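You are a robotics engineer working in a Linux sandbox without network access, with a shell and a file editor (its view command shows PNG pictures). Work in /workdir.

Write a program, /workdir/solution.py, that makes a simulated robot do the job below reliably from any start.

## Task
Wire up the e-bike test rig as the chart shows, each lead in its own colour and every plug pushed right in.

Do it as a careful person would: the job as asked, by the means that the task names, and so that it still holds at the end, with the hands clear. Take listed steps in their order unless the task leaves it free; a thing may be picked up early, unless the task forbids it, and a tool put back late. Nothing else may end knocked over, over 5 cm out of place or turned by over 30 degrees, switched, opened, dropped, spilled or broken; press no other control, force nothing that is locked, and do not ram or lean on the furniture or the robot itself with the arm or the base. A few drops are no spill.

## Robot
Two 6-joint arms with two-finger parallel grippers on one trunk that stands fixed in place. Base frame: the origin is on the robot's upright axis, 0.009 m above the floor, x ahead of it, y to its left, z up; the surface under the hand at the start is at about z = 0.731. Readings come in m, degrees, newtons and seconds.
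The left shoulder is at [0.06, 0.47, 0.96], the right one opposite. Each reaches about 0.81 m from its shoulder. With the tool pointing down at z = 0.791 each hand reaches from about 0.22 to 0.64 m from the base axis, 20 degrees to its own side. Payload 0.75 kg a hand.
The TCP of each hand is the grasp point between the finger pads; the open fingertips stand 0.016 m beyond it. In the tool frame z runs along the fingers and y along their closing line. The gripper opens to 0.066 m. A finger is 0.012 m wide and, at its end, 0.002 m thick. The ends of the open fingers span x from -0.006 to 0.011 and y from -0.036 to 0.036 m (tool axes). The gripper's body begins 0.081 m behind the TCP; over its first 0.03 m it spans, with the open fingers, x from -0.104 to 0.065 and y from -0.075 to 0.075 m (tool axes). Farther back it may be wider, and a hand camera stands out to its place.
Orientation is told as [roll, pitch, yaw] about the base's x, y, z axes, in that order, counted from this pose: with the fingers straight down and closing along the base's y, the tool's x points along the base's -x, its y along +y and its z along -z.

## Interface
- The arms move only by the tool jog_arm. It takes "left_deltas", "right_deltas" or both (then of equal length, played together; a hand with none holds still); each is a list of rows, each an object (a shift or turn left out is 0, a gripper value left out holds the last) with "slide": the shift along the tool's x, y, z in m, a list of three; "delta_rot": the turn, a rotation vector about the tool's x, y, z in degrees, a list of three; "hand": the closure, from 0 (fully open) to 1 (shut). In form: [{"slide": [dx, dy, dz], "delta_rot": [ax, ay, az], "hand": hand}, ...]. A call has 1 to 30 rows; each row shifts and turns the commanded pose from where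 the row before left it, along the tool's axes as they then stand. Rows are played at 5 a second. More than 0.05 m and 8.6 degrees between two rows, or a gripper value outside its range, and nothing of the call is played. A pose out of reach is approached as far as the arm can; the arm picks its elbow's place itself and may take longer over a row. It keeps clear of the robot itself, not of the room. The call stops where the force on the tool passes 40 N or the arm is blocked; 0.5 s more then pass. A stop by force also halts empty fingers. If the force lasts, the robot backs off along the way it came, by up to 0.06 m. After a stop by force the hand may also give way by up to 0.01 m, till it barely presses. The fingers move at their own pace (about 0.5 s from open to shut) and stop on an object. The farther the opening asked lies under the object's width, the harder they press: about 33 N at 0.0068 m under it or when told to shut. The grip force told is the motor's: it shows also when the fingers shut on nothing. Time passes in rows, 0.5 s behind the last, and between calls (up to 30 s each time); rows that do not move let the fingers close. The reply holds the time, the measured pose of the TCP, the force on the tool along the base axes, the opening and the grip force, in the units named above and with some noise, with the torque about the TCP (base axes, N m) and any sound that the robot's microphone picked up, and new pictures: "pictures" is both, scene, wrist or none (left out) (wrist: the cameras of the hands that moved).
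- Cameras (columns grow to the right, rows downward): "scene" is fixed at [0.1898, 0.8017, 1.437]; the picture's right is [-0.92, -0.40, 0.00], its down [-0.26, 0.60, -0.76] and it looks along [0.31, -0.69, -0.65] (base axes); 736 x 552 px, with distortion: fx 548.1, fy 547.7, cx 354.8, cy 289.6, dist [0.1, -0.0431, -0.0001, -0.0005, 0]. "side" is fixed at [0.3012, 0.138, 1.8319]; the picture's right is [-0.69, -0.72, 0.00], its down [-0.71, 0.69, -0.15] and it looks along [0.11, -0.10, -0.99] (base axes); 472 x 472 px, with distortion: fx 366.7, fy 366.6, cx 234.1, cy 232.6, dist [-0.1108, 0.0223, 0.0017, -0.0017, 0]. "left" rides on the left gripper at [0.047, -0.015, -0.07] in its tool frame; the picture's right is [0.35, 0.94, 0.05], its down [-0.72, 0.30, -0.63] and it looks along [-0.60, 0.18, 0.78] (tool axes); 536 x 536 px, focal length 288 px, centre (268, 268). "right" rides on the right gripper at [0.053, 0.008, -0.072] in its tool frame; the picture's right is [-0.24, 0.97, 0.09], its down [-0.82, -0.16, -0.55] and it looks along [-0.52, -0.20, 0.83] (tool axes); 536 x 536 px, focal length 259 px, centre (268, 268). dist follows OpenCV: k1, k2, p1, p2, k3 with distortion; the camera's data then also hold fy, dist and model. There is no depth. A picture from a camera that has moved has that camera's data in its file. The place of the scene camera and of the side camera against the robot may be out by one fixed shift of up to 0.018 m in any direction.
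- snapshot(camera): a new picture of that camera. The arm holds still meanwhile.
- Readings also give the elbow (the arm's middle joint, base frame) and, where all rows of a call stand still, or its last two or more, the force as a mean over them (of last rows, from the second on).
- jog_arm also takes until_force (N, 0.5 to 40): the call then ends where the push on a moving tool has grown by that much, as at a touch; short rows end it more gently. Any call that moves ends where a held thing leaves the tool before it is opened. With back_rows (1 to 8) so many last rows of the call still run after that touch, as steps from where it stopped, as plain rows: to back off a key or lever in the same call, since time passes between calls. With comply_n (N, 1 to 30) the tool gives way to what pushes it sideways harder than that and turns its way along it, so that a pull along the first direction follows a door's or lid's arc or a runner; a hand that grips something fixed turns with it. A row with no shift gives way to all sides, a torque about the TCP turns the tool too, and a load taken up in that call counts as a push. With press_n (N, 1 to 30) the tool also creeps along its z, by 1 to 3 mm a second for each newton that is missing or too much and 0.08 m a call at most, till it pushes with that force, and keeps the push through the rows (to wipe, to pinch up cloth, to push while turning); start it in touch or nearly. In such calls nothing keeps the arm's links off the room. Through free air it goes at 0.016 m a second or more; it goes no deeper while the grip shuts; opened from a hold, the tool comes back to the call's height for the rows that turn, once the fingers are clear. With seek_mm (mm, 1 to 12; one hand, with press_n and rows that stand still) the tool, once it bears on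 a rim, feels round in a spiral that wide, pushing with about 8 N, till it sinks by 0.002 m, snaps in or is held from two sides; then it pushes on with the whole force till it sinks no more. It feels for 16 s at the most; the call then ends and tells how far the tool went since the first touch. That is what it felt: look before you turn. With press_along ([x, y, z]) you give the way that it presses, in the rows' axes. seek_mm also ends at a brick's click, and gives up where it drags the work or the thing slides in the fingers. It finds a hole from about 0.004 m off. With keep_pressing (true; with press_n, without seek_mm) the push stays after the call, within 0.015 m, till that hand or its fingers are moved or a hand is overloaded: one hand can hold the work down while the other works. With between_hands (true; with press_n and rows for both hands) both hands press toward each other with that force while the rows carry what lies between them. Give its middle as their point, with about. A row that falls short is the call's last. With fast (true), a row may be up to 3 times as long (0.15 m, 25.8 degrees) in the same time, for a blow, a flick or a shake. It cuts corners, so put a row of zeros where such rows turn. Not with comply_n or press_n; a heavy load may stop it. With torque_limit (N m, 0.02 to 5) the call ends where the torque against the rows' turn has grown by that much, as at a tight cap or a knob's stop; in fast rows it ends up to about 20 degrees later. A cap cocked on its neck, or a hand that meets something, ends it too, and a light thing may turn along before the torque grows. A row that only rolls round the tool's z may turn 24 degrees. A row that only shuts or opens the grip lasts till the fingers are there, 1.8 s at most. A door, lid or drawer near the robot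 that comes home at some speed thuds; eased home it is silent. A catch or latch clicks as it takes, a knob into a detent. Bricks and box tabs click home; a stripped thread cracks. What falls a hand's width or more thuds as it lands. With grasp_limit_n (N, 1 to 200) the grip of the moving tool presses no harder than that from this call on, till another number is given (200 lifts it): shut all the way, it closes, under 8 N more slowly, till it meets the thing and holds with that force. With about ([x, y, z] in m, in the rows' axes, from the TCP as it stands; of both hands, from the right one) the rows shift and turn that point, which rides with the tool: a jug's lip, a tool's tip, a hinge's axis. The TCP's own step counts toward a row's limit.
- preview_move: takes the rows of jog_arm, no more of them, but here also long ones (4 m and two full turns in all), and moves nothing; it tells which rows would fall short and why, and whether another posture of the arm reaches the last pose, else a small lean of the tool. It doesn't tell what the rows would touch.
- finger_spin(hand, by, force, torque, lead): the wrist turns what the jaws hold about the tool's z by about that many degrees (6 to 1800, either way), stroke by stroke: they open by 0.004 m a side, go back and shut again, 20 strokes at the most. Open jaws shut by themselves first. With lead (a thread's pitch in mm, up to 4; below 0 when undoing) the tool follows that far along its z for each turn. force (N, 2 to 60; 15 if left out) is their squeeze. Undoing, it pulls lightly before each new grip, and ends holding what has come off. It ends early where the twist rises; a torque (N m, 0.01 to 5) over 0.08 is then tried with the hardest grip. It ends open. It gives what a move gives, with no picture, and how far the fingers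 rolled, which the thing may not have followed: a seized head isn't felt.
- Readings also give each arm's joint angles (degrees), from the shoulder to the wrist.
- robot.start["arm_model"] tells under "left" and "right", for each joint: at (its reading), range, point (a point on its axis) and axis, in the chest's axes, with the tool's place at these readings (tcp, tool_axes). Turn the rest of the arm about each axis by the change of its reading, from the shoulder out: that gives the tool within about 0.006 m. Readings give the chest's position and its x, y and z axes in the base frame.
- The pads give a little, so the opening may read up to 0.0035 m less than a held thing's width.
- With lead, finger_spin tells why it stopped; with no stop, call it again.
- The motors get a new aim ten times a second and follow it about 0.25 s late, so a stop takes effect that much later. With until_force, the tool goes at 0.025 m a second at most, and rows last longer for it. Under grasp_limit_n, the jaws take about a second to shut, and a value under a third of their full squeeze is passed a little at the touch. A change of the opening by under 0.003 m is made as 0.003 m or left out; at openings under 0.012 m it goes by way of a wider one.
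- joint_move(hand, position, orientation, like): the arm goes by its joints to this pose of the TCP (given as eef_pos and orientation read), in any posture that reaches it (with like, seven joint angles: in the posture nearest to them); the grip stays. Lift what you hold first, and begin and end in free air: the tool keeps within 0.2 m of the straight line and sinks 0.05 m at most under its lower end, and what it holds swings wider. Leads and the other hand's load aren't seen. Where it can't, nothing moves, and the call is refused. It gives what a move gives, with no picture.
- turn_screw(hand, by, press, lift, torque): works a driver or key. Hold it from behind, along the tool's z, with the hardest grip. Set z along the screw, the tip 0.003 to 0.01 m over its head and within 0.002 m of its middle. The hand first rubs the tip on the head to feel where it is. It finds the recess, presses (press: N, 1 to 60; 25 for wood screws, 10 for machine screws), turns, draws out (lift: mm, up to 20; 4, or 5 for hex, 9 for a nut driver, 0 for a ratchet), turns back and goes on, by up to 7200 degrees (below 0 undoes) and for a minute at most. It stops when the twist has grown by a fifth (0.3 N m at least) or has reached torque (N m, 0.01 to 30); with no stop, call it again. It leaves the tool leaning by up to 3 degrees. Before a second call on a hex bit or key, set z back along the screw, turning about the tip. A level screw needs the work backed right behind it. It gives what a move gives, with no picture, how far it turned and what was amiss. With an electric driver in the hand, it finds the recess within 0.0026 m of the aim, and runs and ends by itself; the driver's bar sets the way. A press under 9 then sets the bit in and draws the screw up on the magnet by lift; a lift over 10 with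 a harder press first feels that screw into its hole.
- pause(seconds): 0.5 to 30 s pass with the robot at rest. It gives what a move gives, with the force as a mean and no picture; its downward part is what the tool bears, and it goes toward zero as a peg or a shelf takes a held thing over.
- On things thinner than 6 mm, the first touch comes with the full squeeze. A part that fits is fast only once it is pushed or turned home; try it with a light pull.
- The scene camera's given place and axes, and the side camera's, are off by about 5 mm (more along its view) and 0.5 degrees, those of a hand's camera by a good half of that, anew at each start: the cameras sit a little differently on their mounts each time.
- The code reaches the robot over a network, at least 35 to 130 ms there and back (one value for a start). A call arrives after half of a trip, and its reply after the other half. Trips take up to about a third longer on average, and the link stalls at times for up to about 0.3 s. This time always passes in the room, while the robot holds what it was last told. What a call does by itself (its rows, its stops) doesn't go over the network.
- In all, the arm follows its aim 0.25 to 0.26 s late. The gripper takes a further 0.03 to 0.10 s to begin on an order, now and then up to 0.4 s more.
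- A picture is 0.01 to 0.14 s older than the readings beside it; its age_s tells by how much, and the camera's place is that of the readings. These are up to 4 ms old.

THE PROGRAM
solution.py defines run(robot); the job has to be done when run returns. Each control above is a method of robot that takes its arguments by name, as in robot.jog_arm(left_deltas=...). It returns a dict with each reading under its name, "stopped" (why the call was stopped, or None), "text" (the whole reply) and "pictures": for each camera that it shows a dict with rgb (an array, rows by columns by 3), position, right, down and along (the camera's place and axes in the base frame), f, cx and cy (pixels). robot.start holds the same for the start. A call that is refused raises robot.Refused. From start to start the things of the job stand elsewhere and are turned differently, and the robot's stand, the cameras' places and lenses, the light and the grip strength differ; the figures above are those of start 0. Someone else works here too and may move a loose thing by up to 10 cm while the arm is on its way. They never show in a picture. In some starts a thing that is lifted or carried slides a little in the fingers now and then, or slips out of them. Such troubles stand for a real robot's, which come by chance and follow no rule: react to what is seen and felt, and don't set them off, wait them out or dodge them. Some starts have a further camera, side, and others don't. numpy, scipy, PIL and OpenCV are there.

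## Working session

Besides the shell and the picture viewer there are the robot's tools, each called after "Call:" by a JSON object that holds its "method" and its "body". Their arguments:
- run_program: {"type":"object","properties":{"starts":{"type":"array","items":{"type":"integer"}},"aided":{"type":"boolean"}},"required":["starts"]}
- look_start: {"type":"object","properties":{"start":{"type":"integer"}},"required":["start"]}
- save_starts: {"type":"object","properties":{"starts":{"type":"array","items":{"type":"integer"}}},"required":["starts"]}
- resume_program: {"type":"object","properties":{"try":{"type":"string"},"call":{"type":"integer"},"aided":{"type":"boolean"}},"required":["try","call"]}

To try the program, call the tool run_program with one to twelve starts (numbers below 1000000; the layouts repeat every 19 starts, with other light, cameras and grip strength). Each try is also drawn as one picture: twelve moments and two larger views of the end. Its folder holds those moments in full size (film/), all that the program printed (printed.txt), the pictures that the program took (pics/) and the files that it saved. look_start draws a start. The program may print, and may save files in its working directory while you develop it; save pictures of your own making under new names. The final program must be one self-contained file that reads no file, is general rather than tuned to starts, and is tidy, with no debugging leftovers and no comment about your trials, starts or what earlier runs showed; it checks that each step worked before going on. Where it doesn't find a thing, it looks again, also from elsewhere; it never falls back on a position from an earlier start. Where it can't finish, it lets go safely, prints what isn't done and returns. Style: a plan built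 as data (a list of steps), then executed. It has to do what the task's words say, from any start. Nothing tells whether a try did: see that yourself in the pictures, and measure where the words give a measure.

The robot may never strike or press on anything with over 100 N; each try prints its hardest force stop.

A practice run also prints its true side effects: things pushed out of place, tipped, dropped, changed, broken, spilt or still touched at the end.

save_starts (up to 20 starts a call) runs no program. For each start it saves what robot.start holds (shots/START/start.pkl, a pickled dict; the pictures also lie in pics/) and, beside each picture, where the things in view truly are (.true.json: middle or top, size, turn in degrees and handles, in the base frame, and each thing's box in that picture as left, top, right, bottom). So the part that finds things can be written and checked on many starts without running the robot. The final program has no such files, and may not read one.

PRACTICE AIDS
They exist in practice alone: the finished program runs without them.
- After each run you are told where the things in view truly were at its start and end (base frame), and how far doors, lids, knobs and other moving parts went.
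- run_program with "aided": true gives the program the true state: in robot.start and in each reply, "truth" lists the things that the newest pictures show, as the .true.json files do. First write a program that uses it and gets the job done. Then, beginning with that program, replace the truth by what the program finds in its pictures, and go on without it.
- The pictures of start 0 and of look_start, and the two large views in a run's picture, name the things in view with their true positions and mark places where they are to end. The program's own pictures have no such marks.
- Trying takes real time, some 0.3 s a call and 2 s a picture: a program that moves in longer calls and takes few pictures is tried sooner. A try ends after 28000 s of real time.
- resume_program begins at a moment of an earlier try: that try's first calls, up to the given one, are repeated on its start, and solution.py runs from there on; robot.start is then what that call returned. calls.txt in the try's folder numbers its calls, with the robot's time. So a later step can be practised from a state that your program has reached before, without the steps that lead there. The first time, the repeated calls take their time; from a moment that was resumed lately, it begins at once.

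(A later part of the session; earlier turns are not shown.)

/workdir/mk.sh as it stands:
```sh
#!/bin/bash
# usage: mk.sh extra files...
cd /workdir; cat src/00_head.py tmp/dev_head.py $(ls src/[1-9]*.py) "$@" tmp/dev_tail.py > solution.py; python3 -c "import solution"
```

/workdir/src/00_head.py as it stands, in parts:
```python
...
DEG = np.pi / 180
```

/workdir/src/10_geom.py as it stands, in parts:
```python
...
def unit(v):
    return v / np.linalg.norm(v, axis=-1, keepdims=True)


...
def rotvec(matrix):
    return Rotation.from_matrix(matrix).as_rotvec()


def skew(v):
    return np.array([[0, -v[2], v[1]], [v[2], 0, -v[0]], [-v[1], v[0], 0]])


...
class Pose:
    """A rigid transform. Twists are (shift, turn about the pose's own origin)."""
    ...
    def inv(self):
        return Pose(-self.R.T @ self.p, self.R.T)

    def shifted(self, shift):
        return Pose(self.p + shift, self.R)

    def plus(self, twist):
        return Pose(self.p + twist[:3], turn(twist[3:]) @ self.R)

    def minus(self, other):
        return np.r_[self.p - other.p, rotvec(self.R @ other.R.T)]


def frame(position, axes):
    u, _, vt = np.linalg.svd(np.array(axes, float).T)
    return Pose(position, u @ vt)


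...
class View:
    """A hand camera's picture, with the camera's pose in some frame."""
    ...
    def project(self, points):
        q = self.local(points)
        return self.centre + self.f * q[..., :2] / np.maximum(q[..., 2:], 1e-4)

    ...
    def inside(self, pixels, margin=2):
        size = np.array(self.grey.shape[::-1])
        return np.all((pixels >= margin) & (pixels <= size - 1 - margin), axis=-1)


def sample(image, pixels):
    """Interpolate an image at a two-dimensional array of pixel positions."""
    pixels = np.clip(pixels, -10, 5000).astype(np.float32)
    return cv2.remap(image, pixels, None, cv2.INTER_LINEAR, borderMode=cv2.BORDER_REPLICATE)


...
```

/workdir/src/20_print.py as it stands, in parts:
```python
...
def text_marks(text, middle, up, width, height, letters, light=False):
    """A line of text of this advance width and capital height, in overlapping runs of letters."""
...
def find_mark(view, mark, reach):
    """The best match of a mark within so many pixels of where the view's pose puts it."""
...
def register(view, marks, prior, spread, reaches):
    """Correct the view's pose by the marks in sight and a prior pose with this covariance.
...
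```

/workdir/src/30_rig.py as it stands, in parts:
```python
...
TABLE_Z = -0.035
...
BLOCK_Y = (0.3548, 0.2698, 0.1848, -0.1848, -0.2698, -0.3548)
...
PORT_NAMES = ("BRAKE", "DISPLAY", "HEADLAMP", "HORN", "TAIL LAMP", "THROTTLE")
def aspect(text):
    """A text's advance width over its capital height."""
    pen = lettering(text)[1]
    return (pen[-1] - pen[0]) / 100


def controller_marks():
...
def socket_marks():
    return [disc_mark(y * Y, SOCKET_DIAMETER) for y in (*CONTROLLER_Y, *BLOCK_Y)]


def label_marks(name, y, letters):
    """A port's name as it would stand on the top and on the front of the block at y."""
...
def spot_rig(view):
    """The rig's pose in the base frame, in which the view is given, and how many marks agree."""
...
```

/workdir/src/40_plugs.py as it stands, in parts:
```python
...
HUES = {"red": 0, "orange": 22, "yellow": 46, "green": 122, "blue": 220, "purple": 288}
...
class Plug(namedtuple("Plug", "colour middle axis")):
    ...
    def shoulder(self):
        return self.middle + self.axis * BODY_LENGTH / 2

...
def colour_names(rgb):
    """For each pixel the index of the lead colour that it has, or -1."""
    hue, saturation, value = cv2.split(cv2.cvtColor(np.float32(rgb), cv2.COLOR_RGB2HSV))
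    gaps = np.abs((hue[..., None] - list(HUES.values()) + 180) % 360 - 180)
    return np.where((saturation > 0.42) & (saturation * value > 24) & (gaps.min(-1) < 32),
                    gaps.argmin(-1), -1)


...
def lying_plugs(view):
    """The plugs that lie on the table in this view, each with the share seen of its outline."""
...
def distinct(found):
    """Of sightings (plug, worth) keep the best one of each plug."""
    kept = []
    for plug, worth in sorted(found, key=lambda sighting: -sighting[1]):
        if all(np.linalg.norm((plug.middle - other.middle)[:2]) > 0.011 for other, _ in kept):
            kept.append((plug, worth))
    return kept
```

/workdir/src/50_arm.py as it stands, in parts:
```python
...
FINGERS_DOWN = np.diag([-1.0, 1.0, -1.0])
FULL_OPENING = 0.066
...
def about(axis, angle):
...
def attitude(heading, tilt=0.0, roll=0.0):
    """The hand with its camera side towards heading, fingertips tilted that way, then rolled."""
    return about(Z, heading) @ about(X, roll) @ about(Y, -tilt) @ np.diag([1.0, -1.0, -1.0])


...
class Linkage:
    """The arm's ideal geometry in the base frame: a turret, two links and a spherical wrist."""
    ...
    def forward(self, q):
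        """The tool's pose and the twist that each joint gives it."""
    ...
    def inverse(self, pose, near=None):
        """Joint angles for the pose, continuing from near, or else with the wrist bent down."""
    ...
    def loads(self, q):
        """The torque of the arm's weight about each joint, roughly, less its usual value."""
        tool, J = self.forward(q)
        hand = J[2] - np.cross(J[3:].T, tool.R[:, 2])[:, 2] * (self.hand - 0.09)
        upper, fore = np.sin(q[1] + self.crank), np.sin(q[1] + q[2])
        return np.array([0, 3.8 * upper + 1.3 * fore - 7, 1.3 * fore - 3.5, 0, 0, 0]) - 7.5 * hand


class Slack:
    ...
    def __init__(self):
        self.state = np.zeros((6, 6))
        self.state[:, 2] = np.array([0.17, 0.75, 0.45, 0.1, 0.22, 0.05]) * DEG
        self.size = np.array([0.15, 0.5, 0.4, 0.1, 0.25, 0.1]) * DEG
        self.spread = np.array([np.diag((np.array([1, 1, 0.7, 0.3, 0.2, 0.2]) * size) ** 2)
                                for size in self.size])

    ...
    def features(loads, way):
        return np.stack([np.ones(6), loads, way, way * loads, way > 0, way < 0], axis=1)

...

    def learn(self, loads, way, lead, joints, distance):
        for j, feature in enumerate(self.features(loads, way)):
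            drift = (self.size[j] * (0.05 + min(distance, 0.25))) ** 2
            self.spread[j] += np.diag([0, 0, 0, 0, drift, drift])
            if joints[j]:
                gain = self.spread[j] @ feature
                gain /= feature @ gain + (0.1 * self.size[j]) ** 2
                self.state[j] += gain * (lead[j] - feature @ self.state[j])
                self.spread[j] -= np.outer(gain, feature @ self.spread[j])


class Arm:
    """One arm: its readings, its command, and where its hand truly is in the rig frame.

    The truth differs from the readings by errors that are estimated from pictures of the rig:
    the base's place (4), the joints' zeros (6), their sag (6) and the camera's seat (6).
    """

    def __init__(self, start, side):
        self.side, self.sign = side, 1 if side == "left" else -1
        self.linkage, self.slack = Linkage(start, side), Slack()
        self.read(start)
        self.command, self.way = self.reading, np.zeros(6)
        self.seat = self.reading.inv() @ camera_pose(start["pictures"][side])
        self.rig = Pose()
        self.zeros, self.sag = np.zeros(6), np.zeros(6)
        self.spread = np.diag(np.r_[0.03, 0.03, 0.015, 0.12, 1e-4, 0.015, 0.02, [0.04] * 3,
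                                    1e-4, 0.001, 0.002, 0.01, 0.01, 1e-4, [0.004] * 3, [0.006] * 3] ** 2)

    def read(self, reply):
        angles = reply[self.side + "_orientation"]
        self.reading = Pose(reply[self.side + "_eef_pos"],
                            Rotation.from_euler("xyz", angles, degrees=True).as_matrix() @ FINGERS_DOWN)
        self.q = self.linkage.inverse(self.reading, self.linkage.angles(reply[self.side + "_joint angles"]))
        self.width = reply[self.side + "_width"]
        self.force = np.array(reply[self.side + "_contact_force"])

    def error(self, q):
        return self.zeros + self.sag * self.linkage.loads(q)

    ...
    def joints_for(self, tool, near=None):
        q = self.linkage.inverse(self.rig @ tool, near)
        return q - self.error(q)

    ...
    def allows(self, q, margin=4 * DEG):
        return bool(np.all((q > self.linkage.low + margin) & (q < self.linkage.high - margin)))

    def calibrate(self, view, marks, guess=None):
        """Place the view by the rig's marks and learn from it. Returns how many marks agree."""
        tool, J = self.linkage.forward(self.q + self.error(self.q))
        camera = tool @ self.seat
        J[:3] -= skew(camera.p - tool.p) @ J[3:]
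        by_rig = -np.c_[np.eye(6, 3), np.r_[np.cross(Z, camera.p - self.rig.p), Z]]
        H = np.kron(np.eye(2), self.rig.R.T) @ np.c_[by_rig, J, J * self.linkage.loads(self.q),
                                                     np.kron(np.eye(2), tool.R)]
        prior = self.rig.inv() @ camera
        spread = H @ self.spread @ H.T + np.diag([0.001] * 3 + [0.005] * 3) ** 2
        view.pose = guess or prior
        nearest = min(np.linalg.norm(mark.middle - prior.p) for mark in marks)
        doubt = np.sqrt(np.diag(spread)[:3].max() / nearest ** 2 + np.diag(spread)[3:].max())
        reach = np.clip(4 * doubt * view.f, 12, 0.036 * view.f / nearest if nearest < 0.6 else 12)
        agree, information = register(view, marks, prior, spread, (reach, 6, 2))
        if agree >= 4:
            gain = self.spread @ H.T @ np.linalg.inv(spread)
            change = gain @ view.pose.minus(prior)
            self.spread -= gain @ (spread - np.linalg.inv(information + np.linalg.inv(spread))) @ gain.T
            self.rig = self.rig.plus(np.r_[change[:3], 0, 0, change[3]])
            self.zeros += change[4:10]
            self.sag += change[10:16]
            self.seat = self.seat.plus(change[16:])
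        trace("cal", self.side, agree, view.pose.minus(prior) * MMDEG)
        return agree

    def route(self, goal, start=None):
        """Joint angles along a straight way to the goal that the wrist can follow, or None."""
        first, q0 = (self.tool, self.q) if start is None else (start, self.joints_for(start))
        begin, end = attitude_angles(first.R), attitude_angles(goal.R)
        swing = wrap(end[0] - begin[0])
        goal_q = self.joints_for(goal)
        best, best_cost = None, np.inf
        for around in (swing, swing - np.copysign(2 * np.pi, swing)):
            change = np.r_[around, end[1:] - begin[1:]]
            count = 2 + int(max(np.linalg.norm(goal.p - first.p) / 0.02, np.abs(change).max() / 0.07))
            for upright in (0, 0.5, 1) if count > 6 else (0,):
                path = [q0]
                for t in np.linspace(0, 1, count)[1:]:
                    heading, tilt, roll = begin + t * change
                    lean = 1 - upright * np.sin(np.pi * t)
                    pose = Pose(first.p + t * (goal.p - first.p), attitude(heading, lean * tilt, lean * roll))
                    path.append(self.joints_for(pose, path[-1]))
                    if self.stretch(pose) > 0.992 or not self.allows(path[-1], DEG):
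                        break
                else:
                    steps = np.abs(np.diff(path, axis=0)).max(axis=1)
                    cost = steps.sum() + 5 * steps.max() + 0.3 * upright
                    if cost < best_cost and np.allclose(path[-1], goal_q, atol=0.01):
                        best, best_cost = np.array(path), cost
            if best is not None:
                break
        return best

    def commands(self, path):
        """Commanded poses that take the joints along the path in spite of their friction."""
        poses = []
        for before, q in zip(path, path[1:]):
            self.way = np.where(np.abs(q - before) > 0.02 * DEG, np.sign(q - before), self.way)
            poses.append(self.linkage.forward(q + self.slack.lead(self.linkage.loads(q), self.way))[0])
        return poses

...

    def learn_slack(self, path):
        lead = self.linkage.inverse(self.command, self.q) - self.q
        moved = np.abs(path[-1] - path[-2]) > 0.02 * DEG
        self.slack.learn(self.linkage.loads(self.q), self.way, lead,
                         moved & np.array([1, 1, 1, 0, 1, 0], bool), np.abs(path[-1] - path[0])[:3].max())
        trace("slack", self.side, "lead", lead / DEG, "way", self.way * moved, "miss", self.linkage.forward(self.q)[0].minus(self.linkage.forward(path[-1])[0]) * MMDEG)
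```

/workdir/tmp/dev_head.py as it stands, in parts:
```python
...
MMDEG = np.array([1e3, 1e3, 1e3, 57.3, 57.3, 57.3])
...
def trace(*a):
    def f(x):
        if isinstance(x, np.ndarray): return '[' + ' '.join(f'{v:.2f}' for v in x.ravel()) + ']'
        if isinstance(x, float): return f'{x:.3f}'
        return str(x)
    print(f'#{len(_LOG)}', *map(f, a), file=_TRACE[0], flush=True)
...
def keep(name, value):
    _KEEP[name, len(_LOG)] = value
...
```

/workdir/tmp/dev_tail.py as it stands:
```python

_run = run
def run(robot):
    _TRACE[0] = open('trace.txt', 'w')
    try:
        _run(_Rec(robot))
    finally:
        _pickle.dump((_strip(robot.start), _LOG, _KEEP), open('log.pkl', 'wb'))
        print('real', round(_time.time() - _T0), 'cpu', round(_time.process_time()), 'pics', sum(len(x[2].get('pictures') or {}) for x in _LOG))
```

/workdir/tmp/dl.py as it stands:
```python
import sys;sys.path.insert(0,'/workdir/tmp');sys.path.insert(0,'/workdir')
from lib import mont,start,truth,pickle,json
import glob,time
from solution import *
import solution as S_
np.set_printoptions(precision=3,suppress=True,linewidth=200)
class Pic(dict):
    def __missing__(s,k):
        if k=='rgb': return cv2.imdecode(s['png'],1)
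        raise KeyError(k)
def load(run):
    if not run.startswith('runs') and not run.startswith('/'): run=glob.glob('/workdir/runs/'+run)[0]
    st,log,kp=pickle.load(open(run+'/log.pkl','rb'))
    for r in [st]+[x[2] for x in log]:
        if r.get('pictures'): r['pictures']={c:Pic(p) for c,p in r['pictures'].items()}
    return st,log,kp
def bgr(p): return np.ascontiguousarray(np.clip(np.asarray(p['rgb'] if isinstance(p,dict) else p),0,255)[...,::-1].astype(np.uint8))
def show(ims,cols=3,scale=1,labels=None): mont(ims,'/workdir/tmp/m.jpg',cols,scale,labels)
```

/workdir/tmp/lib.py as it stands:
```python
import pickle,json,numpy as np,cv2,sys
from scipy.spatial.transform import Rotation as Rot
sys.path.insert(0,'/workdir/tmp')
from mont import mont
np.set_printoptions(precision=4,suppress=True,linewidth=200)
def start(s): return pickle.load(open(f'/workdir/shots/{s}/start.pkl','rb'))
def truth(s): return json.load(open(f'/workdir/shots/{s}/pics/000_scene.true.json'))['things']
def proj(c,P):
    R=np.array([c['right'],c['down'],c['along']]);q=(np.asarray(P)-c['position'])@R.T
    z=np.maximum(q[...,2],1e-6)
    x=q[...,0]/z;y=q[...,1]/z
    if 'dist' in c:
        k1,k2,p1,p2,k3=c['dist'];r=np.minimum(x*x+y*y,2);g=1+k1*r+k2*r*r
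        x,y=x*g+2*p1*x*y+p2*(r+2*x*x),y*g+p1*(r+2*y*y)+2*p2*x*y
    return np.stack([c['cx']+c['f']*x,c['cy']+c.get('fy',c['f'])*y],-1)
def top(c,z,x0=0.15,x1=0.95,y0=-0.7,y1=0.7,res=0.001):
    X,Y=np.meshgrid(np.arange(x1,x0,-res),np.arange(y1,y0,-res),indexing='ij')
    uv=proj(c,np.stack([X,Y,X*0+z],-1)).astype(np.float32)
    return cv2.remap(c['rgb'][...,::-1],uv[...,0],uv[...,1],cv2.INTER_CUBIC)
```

View /workdir/tmp/m.jpg

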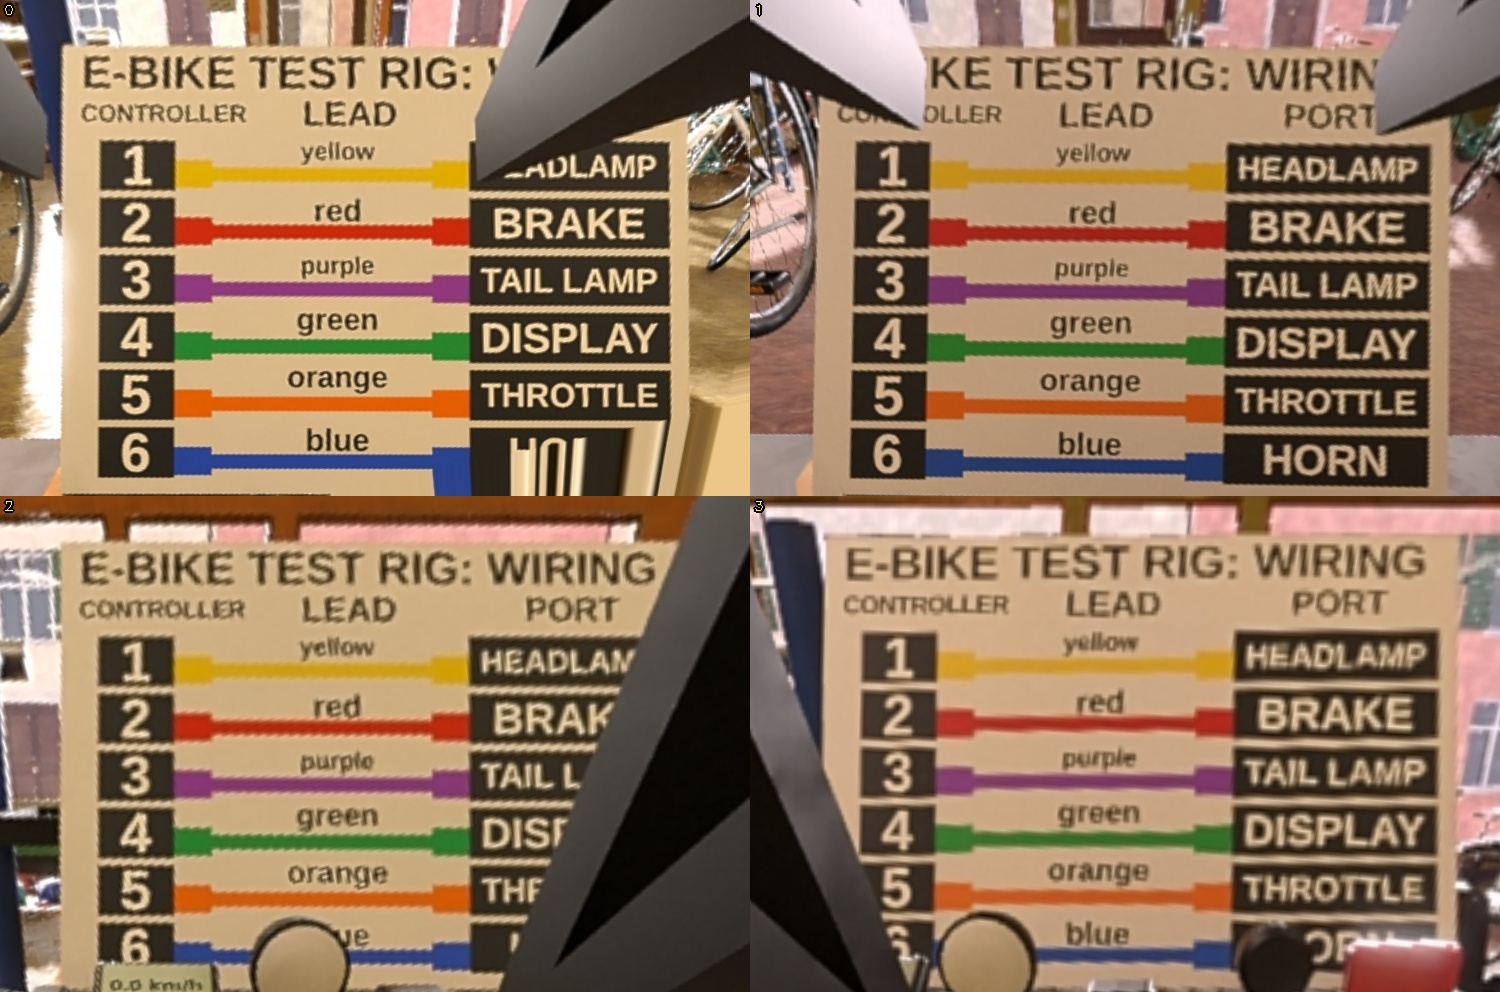

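```bash
cd /workdir
cat > src/35_chart.py <<'EOF'


# ------------------------------------------------------ the chart and labels

CHART_UP = np.array([0.485, 0, 0.874])
CHART_MIDDLE = np.array([0.2576, 0, 0.174])
CHART_ROWS = CHART_MIDDLE + np.outer(2.5 - np.arange(6), 0.0382 * CHART_UP)
NUMBERS = tuple("123456")


class Legend:
    """Gathers evidence on which of some names stands at which of as many places."""

    def __init__(self, names):
        self.names, self.scores = tuple(names), np.zeros((len(names), len(names)))

    def add(self, scores):
        self.scores = np.maximum(self.scores, scores)

    def reading(self):
        """The names by their places, or None unless all but at most one are clear."""
        places, picks = linear_sum_assignment(self.scores, maximize=True)
        return [self.names[k] for k in picks] if np.sum(self.scores[places, picks] < 0.7) <= 1 else None


def likeness(view, marks, reach):
    """How well the best of the marks matches, within reach metres of its place."""
    matches = [find_mark(view, mark, reach * view.f / np.linalg.norm(mark.middle - view.pose.p))
               for mark in marks]
    return max((match.score for match in matches if match), default=0)


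def label_scores(view):
    return [[likeness(view, label_marks(name, y, len(name)), 0.004) for name in PORT_NAMES] for y in BLOCK_Y]


def chart_scores(view):
    """For each row of the chart: how like each number, each colour and each port name it is."""
    def column(texts, y, height):
        widths = [min(0.119, height * aspect(text)) for text in texts]
        return [[likeness(view, text_marks(text, row + y * Y, CHART_UP, width, width / aspect(text),
                                           len(text), light=True), 0.016)
                 for text, width in zip(texts, widths)] for row in CHART_ROWS]

    def bar(row):
        across, up = np.meshgrid(np.linspace(-0.04, 0.11, 30), np.linspace(-0.021, 0.01, 30))
        pixels = view.project(row + across[..., None] * Y + up[..., None] * CHART_UP)
        patch = sample(view.rgb, pixels)
        paper = np.percentile(patch, 80, axis=(0, 1)) + 1
        names = np.where(view.inside(pixels), colour_names(200 * patch / paper), -1)
        return [np.mean((names == index).sum(axis=0) >= 4) for index in range(len(HUES))]

    return column(NUMBERS, 0.159, 0.024), [bar(row) for row in CHART_ROWS], column(PORT_NAMES, -0.13, 0.02)
EOF
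python3 - <<'EOF'
s=open('/workdir/src/50_arm.py').read()
s=s.replace("np.r_[0.03, 0.03, 0.015, 0.12,","np.r_[0.03, 0.03, 0.025, 0.12,")
old=s[s.index('    def calibrate('):s.index('    def route(')]
new='''    def calibrate(self, view, marks, guess=None, learn=True):
        """Place the view by the rig's marks and learn from it. Returns how many marks agree."""
        tool, J = self.linkage.forward(self.q + self.error(self.q))
        camera = tool @ self.seat
        J[:3] -= skew(camera.p - tool.p) @ J[3:]
        by_rig = -np.c_[np.eye(6, 3), np.r_[np.cross(Z, camera.p - self.rig.p), Z]]
        H = np.kron(np.eye(2), self.rig.R.T) @ np.c_[by_rig, J, J * self.linkage.loads(self.q),
                                                     np.kron(np.eye(2), tool.R)]
        prior = self.rig.inv() @ camera
        spread = H @ self.spread @ H.T + np.diag([0.001] * 3 + [0.005] * 3) ** 2 * (1 if learn else 16)
        nearest = min(np.linalg.norm(mark.middle - prior.p) for mark in marks)
        doubt = np.sqrt(np.diag(spread)[:3].max() + np.diag(spread)[3:].max() * nearest ** 2)
        reach = max(min(4 * doubt, 0.036) * view.f / nearest, 10)
        view.pose = guess or prior
        agree, information = register(view, marks, prior, spread, (reach, 6, 2))
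        surprise = view.pose.minus(prior)
        trace("cal", self.side, agree, surprise * MMDEG, float(surprise @ np.linalg.solve(spread, surprise)))
        if agree < 3 or surprise @ np.linalg.solve(spread, surprise) > 8 * agree:
            view.pose = prior
            return 0
        if learn and agree >= 5:
            gain = self.spread @ H.T @ np.linalg.inv(spread)
            change = gain @ surprise
            self.spread -= gain @ (spread - np.linalg.inv(information + np.linalg.inv(spread))) @ gain.T
            self.rig = self.rig.plus(np.r_[change[:3], 0, 0, change[3]])
            self.zeros += change[4:10]
            self.sag += change[10:16]
            self.seat = self.seat.plus(change[16:])
        return agree

    def strain(self, tool):
        """How awkward the pose is for the arm; infinite if it is out of reach."""
        q, stretch = self.joints_for(tool), self.stretch(tool)
        if stretch > 0.985 or not self.allows(q):
            return np.inf
        room = np.minimum(q - self.linkage.low, self.linkage.high - q).min()
        return (max(stretch - 0.9, 0) / 0.04) ** 2 + (max(0.6 - q[4], 0) / 0.2) ** 2 + (max(0.3 - room, 0) / 0.12) ** 2

'''
s=s.replace(old,new)
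old=s[s.index('    def learn(self'):s.index('class Arm')]
new='''    def learn(self, loads, way, lead, noise, distance):
        for j, feature in enumerate(self.features(loads, way)):
            drift = (self.size[j] * (0.05 + min(distance, 0.25))) ** 2
            self.spread[j] += np.diag([0, 0, 0, 0, drift, drift])
            surprise = lead[j] - feature @ self.state[j]
            gain = self.spread[j] @ feature
            gain /= max(feature @ gain + noise[j] ** 2, (surprise / 2.5) ** 2)
            self.state[j] += gain * surprise
            self.spread[j] -= np.outer(gain, feature @ self.spread[j])


'''
s=s.replace(old,new)
s=s.replace("self.size = np.array([0.15, 0.5, 0.4, 0.1, 0.25, 0.1])","self.size = np.array([0.15, 0.5, 0.4, 0.5, 0.25, 0.2])")
old=s[s.index('    def learn_slack'):]
new='''    def learn_slack(self, path):
        """Compare readings and command after a free move, for the joints that ran steadily to its end."""
        lead = self.linkage.inverse(self.command, self.q) - self.q
        turned = np.cumsum(np.diff(path, axis=0)[::-1] * self.way < 0, axis=0) > 0
        run = np.abs(np.diff(path, axis=0)[::-1] * ~turned).sum(axis=0)
        steady = run > np.where(turned[-1], 3 * DEG, 0.15 * DEG)
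        noise = 0.1 * self.slack.size + 0.05 * DEG * np.array([0, 0, 0, 1, 0, 1]) / max(np.sin(self.q[4]), 0.05)
        self.slack.learn(self.linkage.loads(self.q), self.way, lead, np.where(steady, noise, np.inf),
                         np.abs(path[-1] - path[0])[:3].max())
        keep("slack" + self.side, (self.q.copy(), lead, self.way * steady))
        trace("slack", self.side, "lead", lead / DEG, "way", "".join("-0+"[int(w) + 1] for w in self.way * steady), "miss", self.linkage.forward(self.q)[0].minus(self.linkage.forward(path[-1])[0]) * MMDEG)
'''
s=s.replace(old,new)
open('/workdir/src/50_arm.py','w').write(s)
EOF
cat > src/60_cell.py <<'EOF'


# -------------------------------------------------------- moving and looking

STILL = {"slide": [0, 0, 0]}
SIGHT = np.array([-np.sin(12 * DEG), 0, np.cos(12 * DEG)])  # tool axes; clear of the fingers


class Setback(Exception):
    """Something did not work this time."""


def closure(opening):
    return float(np.clip(1 - opening / FULL_OPENING, 0, 1))


class Cell:
    """The robot at the rig. Poses are those of the hand's TCP in the rig frame."""

    def __init__(self, robot):
        self.robot = robot
        self.arms = [Arm(robot.start, side) for side in ("left", "right")]
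        self.marks = []

    def other(self, arm):
        return self.arms[arm is self.arms[0]]

    def note(self, reply):
        for arm in self.arms:
            arm.read(reply)
        return reply

    def swing(self, arm, q):
        """Go to these joint angles directly, which also makes the arm's command known again."""
        pose = arm.commands([arm.q, q])[0]
        angles = Rotation.from_matrix(pose.R @ FINGERS_DOWN).as_euler("xyz", degrees=True)
        try:
            self.note(self.robot.joint_move(hand=arm.side, position=pose.p.tolist(), orientation=angles.tolist(),
                                            like=np.insert(q * arm.linkage.sense / DEG, 2, 0).tolist()))
        except self.robot.Refused as refusal:
            raise Setback(f"the {arm.side} arm cannot get there ({refusal})") from None
        arm.command, arm.astray = pose, False

    def play(self, rows, look=False, **options):
        """Play each arm's rows, all together. Returns the last reply."""
        count = max(map(len, rows.values()))
        for first in range(0, count, 30):
            deltas = {arm.side + "_deltas": (own + [STILL] * count)[first:min(first + 30, count)]
                      for arm, own in rows.items()}
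            pictures = "wrist" if look and first + 30 >= count else "none"
            reply = self.note(self.robot.jog_arm(**deltas, **options, pictures=pictures))
            if reply["stopped"] or "out of reach" in reply["text"]:
                for arm in rows:
                    arm.command, arm.astray = arm.reading, True
                raise Setback(f"a move was cut short ({reply['stopped'] or 'out of reach'})")
        return reply

    def path(self, arm, poses):
        """Joint angles along straight lines through the poses."""
        legs = [arm.route(goal, start) for start, goal in zip([None, *poses], poses)]
        if any(leg is None for leg in legs):
            raise Setback(f"the {arm.side} arm has no way there")
        return np.vstack([arm.q] + [leg[1:] for leg in legs])

    def move(self, arm, *poses, pace=1.0, opening=None, look=False):
        """Take the hand through the poses in free air; with look, return the view from the last."""
        path = self.path(arm, poses)
        rows = arm.rows(arm.commands(path), pace) + [STILL] * (2 if look else 1)
        if opening is not None:
            rows[0]["hand"] = closure(opening)
        reply = self.play({arm: rows}, look, fast=pace > 1)
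        arm.learn_slack(path)
        return self.view(arm, reply) if look else None

    def view(self, arm, reply, learn=True):
        view = View(reply["pictures"][arm.side], arm.tool @ arm.seat)
        view.agree = arm.calibrate(view, self.marks, learn=learn) if self.marks else 0
        keep(arm.side, (view.pose.p, view.pose.R))
        return view

    def rest(self, arm):
        """Where the hand waits: high up in front of its own shoulder."""
        return arm.rig.inv() @ Pose(arm.linkage.shoulder + (0.3, -0.04 * arm.sign, 0.02), FINGERS_DOWN)

    def travel(self, arm, pose, look=False, opening=None):
        """Take the empty hand to a pose by a way well above the table, with the other out of the way."""
        other = self.other(arm)
        if np.linalg.norm(other.tool.p - self.rest(other).p) > 0.05:
            self.fly(other, self.rest(other))
        return self.fly(arm, pose, look, opening)

    def fly(self, arm, pose, look=False, opening=None):
        if arm.tool.p[2] < 0.03:
            self.move(arm, arm.tool.shifted((0.045 - arm.tool.p[2]) * Z))
        if arm.astray or arm.route(pose) is None:
            if arm.tool.p[2] < 0.07:
                self.move(arm, arm.tool.shifted((0.08 - arm.tool.p[2]) * Z))
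            self.swing(arm, arm.joints_for(pose.shifted(max(0.08 - pose.p[2], 0.01) * Z)))
        return self.move(arm, pose, pace=2, look=look, opening=opening)

    def viewpoint(self, arm, target, ray, distance, headings=range(0, 360, 45)):
        """The cost and the pose for seeing the target along about this ray."""
        options = []
        for heading, tilt, roll in product(headings, range(-70, 51, 10), (-30, -15, 0, 15, 30)):
            R = attitude(heading * DEG, tilt * DEG, roll * DEG)
            askew = np.arccos(min(R @ SIGHT @ unit(ray), 1)) / DEG
            if askew < 40:
                pose = Pose(target - R @ (distance * SIGHT + arm.seat.p), R)
                effort = np.abs(arm.joints_for(pose) - arm.q).max()
                options.append((0.4 * arm.strain(pose) + (askew / 12) ** 2 + 0.3 * effort, pose))
        return min(options, key=lambda option: option[0])

    def look_at(self, target, ray, distance, headings=range(0, 360, 45), arms=None):
        """Look at the target with the arm that does so most easily."""
        options = [(*self.viewpoint(arm, np.array(target), np.array(ray), distance, headings), arm)
                   for arm in arms or self.arms]
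        cost, pose, arm = min(options, key=lambda option: option[0])
        if cost == np.inf:
            raise Setback("no hand can look there")
        return self.travel(arm, pose, look=True, opening=FULL_OPENING)


# -------------------------------------------------------------------- survey

def find_rig(cell):
    """Find the rig with one hand's camera, and give both arms that first idea of its place."""
    for y, tilt, arm in product((0.17, 0.3, 0.05), (-42, -30), cell.arms):
        view = cell.travel(arm, Pose((0.36, y * arm.sign, 0.94), attitude(np.pi, tilt * DEG)), look=True)
        rig, agree = spot_rig(view)
        trace("spot", arm.side, agree)
        if agree >= 17:
            for each in cell.arms:
                each.rig = Pose(rig.p, about(Z, rotvec(rig.R)[2]))
            cell.marks = controller_marks() + socket_marks()
            arm.calibrate(view, cell.marks, guess=rig.inv() @ view.pose)
            return
    raise Setback("the rig was not found")


def read_labels(cell):
    """Each hand reads the port blocks on its side. Returns their names from left to right."""
    fixed, legend = controller_marks() + socket_marks(), Legend(PORT_NAMES)
    cell.marks = fixed + [mark for name, y in product(PORT_NAMES, BLOCK_Y)
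                          for mark in label_marks(name, y, len(name))]
    for y, distance in ((0.2, 0.3), (0.26, 0.24), (0.14, 0.34)):
        for arm in sorted(cell.arms, key=lambda arm: abs(arm.reading.p[1])):
            view = cell.look_at((0, y * arm.sign, 0.01), (1, 0, -1), distance, [180], [arm])
            if view.agree:
                legend.add(label_scores(view))
        trace("labels", legend.reading(), np.sort(legend.scores)[:, -2:])
        if legend.reading():
            cell.marks = fixed + [mark for name, y in zip(legend.reading(), BLOCK_Y)
                                  for mark in label_marks(name, y, 2)]
            return legend.reading()
    raise Setback("the port labels could not be read")


def read_chart(cell):
    """The chart's rows: controller number, lead colour and port name."""
    legends = Legend(NUMBERS), Legend(HUES), Legend(PORT_NAMES)
    for shift in (0 * Y, -0.1 * Y - 0.05 * Z, 0.1 * Y - 0.05 * Z, -0.1 * Y + 0.05 * Z, 0.1 * Y + 0.05 * Z):
        view = cell.look_at(CHART_MIDDLE + shift, (1, 0, -0.35), 0.48, [165, 180, 195])
        for legend, scores in zip(legends, chart_scores(view)):
            legend.add(scores)
            trace("chart", legend.reading(), np.sort(legend.scores)[:, -2:])
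        if all(legend.reading() for legend in legends):
            return list(zip(*(legend.reading() for legend in legends)))
    raise Setback("the chart could not be read")


def tune(cell, arm):
    """Look at the rig with the hand turned several ways, to learn how its camera truly sits."""
    for headings, distance in (([150, 180, 210], 0.2), ([60 * arm.sign, 90 * arm.sign], 0.2), ([-25, 0, 25], 0.17)):
        cell.look_at((0, 0.25 * arm.sign, 0.01), (0.5, 0, -1), distance, headings, [arm])


def look_at_table(cell, y, ray=-Z, distance=0.32):
    return cell.look_at((-0.14, y, TABLE_Z), ray, distance, (-20, 0, 20, 160, 180, 200))
EOF
sed -i 's/        self.command, self.way = self.reading, np.zeros(6)/        self.command, self.way = self.reading, np.zeros(6)\n        self.astray = True  # the command is not known exactly/' src/50_arm.py
cat > tmp/exp3.py <<'EOF'
def run(robot):
    cell=Cell(robot)
    find_rig(cell);print(read_labels(cell))
    for arm in sorted(cell.arms, key=lambda arm: abs(arm.reading.p[1])): tune(cell,arm)
    print(read_chart(cell))
    F=[]
    for y in(.27,0,-.27):
        F+=lying_plugs(look_at_table(cell,y))
    F=distinct(F);print(len(F),''.join(sorted(p.colour[0] for p,_ in F)))
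    for p,s in F: trace(p.colour,p.middle*1e3,p.heading/DEG,s)
    for a in cell.arms: trace(a.side,'rig',a.rig.p*1e3,rotvec(a.rig.R)/DEG,'zeros',a.zeros/DEG,'sag',a.sag/DEG,'seat',a.seat.p*1e3)
EOF
./mk.sh tmp/exp3.py; cd tmp; python3 -c "
from dl import *
st,log,_=load('007_start3');print([x[2]['left_width'] for x in log[5:9]]);print(Linkage(st,'left').low/DEG,Linkage(st,'left').high/DEG)"
```

```text
[0.066, 0.033, 0.033, 0.033]
[-175. -104.    2. -175. -105. -175.] [175.  70. 178. 175. 126. 175.]
```

Call:
{"method": "run_program", "body": {"starts": [0,4,13,16]}}

```text
start 0: the program ran to its end; ended at 41 s after 20 calls; force stops 0; side effects: none; picture: runs/008_start0/film.png
truly, at the start (base frame, m): yellow lead middle [0.431, -0.004, 0.747]; yellow plug middle [0.436, 0.122, 0.737], turned -4.0 degrees; yellow plug middle [0.484, 0.103, 0.737], turned -26.0 degrees; red lead middle [0.376, -0.114, 0.736]; red plug middle [0.305, -0.22, 0.737], turned 156.0 degrees; red plug middle [0.35, -0.232, 0.737], turned 158.0 degrees; purple lead middle [0.417, -0.165, 0.736]; purple plug middle [0.385, -0.285, 0.737], turned 173.0 degrees; purple plug middle [0.435, -0.29, 0.737], turned -1.0 degrees; green lead middle [0.279, 0.319, 0.731]; green plug middle [0.318, 0.438, 0.737], turned -30.0 degrees; green plug middle [0.359, 0.414, 0.737], turned -30.0 degrees; orange lead middle [0.291, 0.103, 0.734]; orange plug middle [0.306, 0.227, 0.737], turned -18.0 degrees; orange plug middle [0.352, 0.212, 0.737], turned -14.0 degrees; blue lead middle [0.443, 0.342, 0.734]
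truly, at the end (base frame, m): yellow lead middle [0.431, -0.004, 0.747]; yellow plug middle [0.436, 0.122, 0.737], turned -4.0 degrees; yellow plug middle [0.484, 0.103, 0.737], turned -26.0 degrees; red lead middle [0.376, -0.114, 0.736]; red plug middle [0.305, -0.22, 0.737], turned 156.0 degrees; red plug middle [0.35, -0.232, 0.737], turned 158.0 degrees; purple lead middle [0.417, -0.165, 0.736]; purple plug middle [0.385, -0.285, 0.737], turned 173.0 degrees; purple plug middle [0.435, -0.29, 0.737], turned -1.0 degrees; green lead middle [0.279, 0.319, 0.731]; green plug middle [0.318, 0.438, 0.737], turned -30.0 degrees; green plug middle [0.359, 0.414, 0.737], turned -30.0 degrees; orange lead middle [0.291, 0.103, 0.734]; orange plug middle [0.306, 0.227, 0.737], turned -18.0 degrees; orange plug middle [0.352, 0.212, 0.737], turned -14.0 degrees; blue lead middle [0.443, 0.342, 0.734]
['BRAKE', 'DISPLAY', 'HEADLAMP', 'HORN', 'TAIL LAMP', 'THROTTLE']
[('1', 'yellow', 'HEADLAMP'), ('2', 'red', 'BRAKE'), ('3', 'purple', 'TAIL LAMP'), ('4', 'green', 'DISPLAY'), ('5', 'orange', 'THROTTLE'), ('6', 'blue', 'HORN')]
13 bbggoopprryyy
real 36 cpu 6 pics 14

start 4: the program ran to its end; ended at 40 s after 20 calls; force stops 0; side effects: none; picture: runs/008_start4/film.png
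truly, at the start (base frame, m): yellow lead middle [0.407, 0.157, 0.742]; yellow plug middle [0.442, 0.277, 0.746], turned 153.0 degrees; yellow plug middle [0.484, 0.255, 0.746], turned 151.0 degrees; red lead middle [0.283, -0.033, 0.743]; red plug middle [0.311, -0.154, 0.746], turned -156.0 degrees; red plug middle [0.354, -0.137, 0.746], turned -156.0 degrees; purple lead middle [0.483, -0.116, 0.742]; purple plug middle [0.422, -0.225, 0.746], turned -19.0 degrees; purple plug middle [0.467, -0.241, 0.746], turned 161.0 degrees; green lead middle [0.268, 0.378, 0.742]; green plug middle [0.28, 0.503, 0.746], turned -16.0 degrees; green plug middle [0.326, 0.489, 0.746], turned -16.0 degrees; orange lead middle [0.263, 0.101, 0.743]; orange plug middle [0.291, 0.223, 0.746], turned 157.0 degrees; orange plug middle [0.335, 0.203, 0.746], turned 157.0 degrees; blue lead middle [0.374, 0.299, 0.742]
truly, at the end (base frame, m): yellow lead middle [0.407, 0.157, 0.742]; yellow plug middle [0.442, 0.277, 0.746], turned 153.0 degrees; yellow plug middle [0.484, 0.255, 0.746], turned 151.0 degrees; red lead middle [0.283, -0.033, 0.743]; red plug middle [0.311, -0.154, 0.746], turned -156.0 degrees; red plug middle [0.354, -0.137, 0.746], turned -156.0 degrees; purple lead middle [0.483, -0.116, 0.742]; purple plug middle [0.422, -0.225, 0.746], turned -19.0 degrees; purple plug middle [0.467, -0.241, 0.746], turned 161.0 degrees; green lead middle [0.268, 0.378, 0.742]; green plug middle [0.28, 0.503, 0.746], turned -16.0 degrees; green plug middle [0.326, 0.489, 0.746], turned -16.0 degrees; orange lead middle [0.263, 0.101, 0.743]; orange plug middle [0.291, 0.223, 0.746], turned 157.0 degrees; orange plug middle [0.335, 0.203, 0.746], turned 157.0 degrees;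 blue lead middle [0.374, 0.299, 0.742]
['BRAKE', 'DISPLAY', 'HEADLAMP', 'HORN', 'TAIL LAMP', 'THROTTLE']
[('1', 'yellow', 'HEADLAMP'), ('2', 'red', 'BRAKE'), ('3', 'purple', 'TAIL LAMP'), ('4', 'green', 'DISPLAY'), ('5', 'orange', 'THROTTLE'), ('6', 'blue', 'HORN')]
11 bbgoopprryy
real 35 cpu 6 pics 13

start 13: the program crashed; ended at 21 s after 10 calls; force stops 0; side effects: none; picture: runs/008_start13/film.png
truly, at the start (base frame, m): yellow lead middle [0.532, -0.351, 0.752]; yellow plug middle [0.471, -0.242, 0.756], turned 19.0 degrees; yellow plug middle [0.517, -0.227, 0.756], turned 28.0 degrees; red lead middle [0.422, -0.444, 0.752]; red plug middle [0.397, -0.566, 0.756], turned 0.0 degrees; red plug middle [0.444, -0.567, 0.756], turned 180.0 degrees; purple lead middle [0.4, -0.515, 0.757]; purple plug middle [0.423, -0.635, 0.756], turned -6.0 degrees; purple plug middle [0.491, -0.595, 0.756], turned -143.0 degrees; green lead middle [0.445, -0.026, 0.752]; green plug middle [0.4, 0.091, 0.756], turned 12.0 degrees; green plug middle [0.447, 0.099, 0.756], turned 10.0 degrees; orange lead middle [0.5, -0.281, 0.754]; orange plug middle [0.462, -0.163, 0.756], turned 4.0 degrees; orange plug middle [0.51, -0.16, 0.756], turned -176.0 degrees; blue lead middle [0.576, -0.053, 0.752]
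truly, at the end (base frame, m): yellow lead middle [0.532, -0.351, 0.752]; yellow plug middle [0.471, -0.242, 0.756], turned 19.0 degrees; yellow plug middle [0.517, -0.227, 0.756], turned 28.0 degrees; red lead middle [0.422, -0.444, 0.752]; red plug middle [0.397, -0.566, 0.756], turned 0.0 degrees; red plug middle [0.444, -0.567, 0.756], turned 180.0 degrees; purple lead middle [0.4, -0.515, 0.757]; purple plug middle [0.423, -0.635, 0.756], turned -6.0 degrees; purple plug middle [0.491, -0.595, 0.756], turned -143.0 degrees; green lead middle [0.445, -0.026, 0.752]; green plug middle [0.4, 0.091, 0.756], turned 12.0 degrees; green plug middle [0.447, 0.099, 0.756], turned 10.0 degrees; orange lead middle [0.5, -0.281, 0.754]; orange plug middle [0.462, -0.163, 0.756], turned 4.0 degrees; orange plug middle [0.51, -0.16, 0.756], turned -176.0 degrees; blue lead middle [0.576, -0.053, 0.752]
['BRAKE', 'DISPLAY', 'HEADLAMP', 'HORN', 'TAIL LAMP', 'THROTTLE']
real 20 cpu 6 pics 5
Traceback (most recent call last):
  File "solution.py", line 1032, in run
    _run(_Rec(robot))
    ~~~~^^^^^^^^^^^^^
  File "solution.py", line 1019, in run
    for arm in sorted(cell.arms, key=lambda arm: abs(arm.reading.p[1])): tune(cell,arm)
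                                                                         ~~~~^^^^^^^^^^
  File "solution.py", line 1011, in tune
    cell.look_at((0, 0.25 * arm.sign, 0.01), (0.5, 0, -1), distance, headings, [arm])
    ~~~~~~~~~~~~^^^^^^^^^^^^^^^^^^^^^^^^^^^^^^^^^^^^^^^^^^^^^^^^^^^^^^^^^^^^^^^^^^^^^
  File "solution.py", line 956, in look_at
    raise Setback("no hand can look there")
<run_path>.Setback: no hand can look there

start 16: the program crashed; ended at 20 s after 10 calls; force stops 0; side effects: none; picture: runs/008_start16/film.png
truly, at the start (base frame, m): yellow lead middle [0.563, -0.388, 0.754]; yellow plug middle [0.51, -0.276, 0.756], turned 14.0 degrees; yellow plug middle [0.557, -0.262, 0.756], turned 15.0 degrees; red lead middle [0.439, -0.494, 0.752]; red plug middle [0.366, -0.595, 0.756], turned -25.0 degrees; red plug middle [0.41, -0.616, 0.756], turned 154.0 degrees; purple lead middle [0.571, -0.501, 0.754]; purple plug middle [0.524, -0.619, 0.756], turned -18.0 degrees; purple plug middle [0.565, -0.623, 0.756], turned -11.0 degrees; green lead middle [0.402, -0.051, 0.752]; green plug middle [0.366, 0.068, 0.756], turned 8.0 degrees; green plug middle [0.413, 0.073, 0.756], turned 7.0 degrees; orange lead middle [0.442, -0.269, 0.752]; orange plug middle [0.478, -0.149, 0.756], turned 89.0 degrees; orange plug middle [0.521, -0.172, 0.756], turned 151.0 degrees; blue lead middle [0.51, -0.073, 0.752]
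truly, at the end (base frame, m): yellow lead middle [0.563, -0.388, 0.754]; yellow plug middle [0.51, -0.276, 0.756], turned 14.0 degrees; yellow plug middle [0.557, -0.262, 0.756], turned 15.0 degrees; red lead middle [0.439, -0.494, 0.752]; red plug middle [0.366, -0.595, 0.756], turned -25.0 degrees; red plug middle [0.41, -0.616, 0.756], turned 154.0 degrees; purple lead middle [0.571, -0.501, 0.754]; purple plug middle [0.524, -0.619, 0.756], turned -18.0 degrees; purple plug middle [0.565, -0.623, 0.756], turned -11.0 degrees; green lead middle [0.402, -0.051, 0.752]; green plug middle [0.366, 0.068, 0.756], turned 8.0 degrees; green plug middle [0.413, 0.073, 0.756], turned 7.0 degrees; orange lead middle [0.442, -0.269, 0.752]; orange plug middle [0.478, -0.149, 0.756], turned 89.0 degrees; orange plug middle [0.521, -0.172, 0.756], turned 151.0 degrees; blue lead middle [0.51, -0.073, 0.752]
['BRAKE', 'DISPLAY', 'HEADLAMP', 'HORN', 'TAIL LAMP', 'THROTTLE']
real 20 cpu 6 pics 5
Traceback (most recent call last):
  File "solution.py", line 1032, in run
    _run(_Rec(robot))
    ~~~~^^^^^^^^^^^^^
  File "solution.py", line 1019, in run
    for arm in sorted(cell.arms, key=lambda arm: abs(arm.reading.p[1])): tune(cell,arm)
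                                                                         ~~~~^^^^^^^^^^
  File "solution.py", line 1011, in tune
    cell.look_at((0, 0.25 * arm.sign, 0.01), (0.5, 0, -1), distance, headings, [arm])
    ~~~~~~~~~~~~^^^^^^^^^^^^^^^^^^^^^^^^^^^^^^^^^^^^^^^^^^^^^^^^^^^^^^^^^^^^^^^^^^^^^
  File "solution.py", line 956, in look_at
    raise Setback("no hand can look there")
<run_path>.Setback: no hand can look there
```

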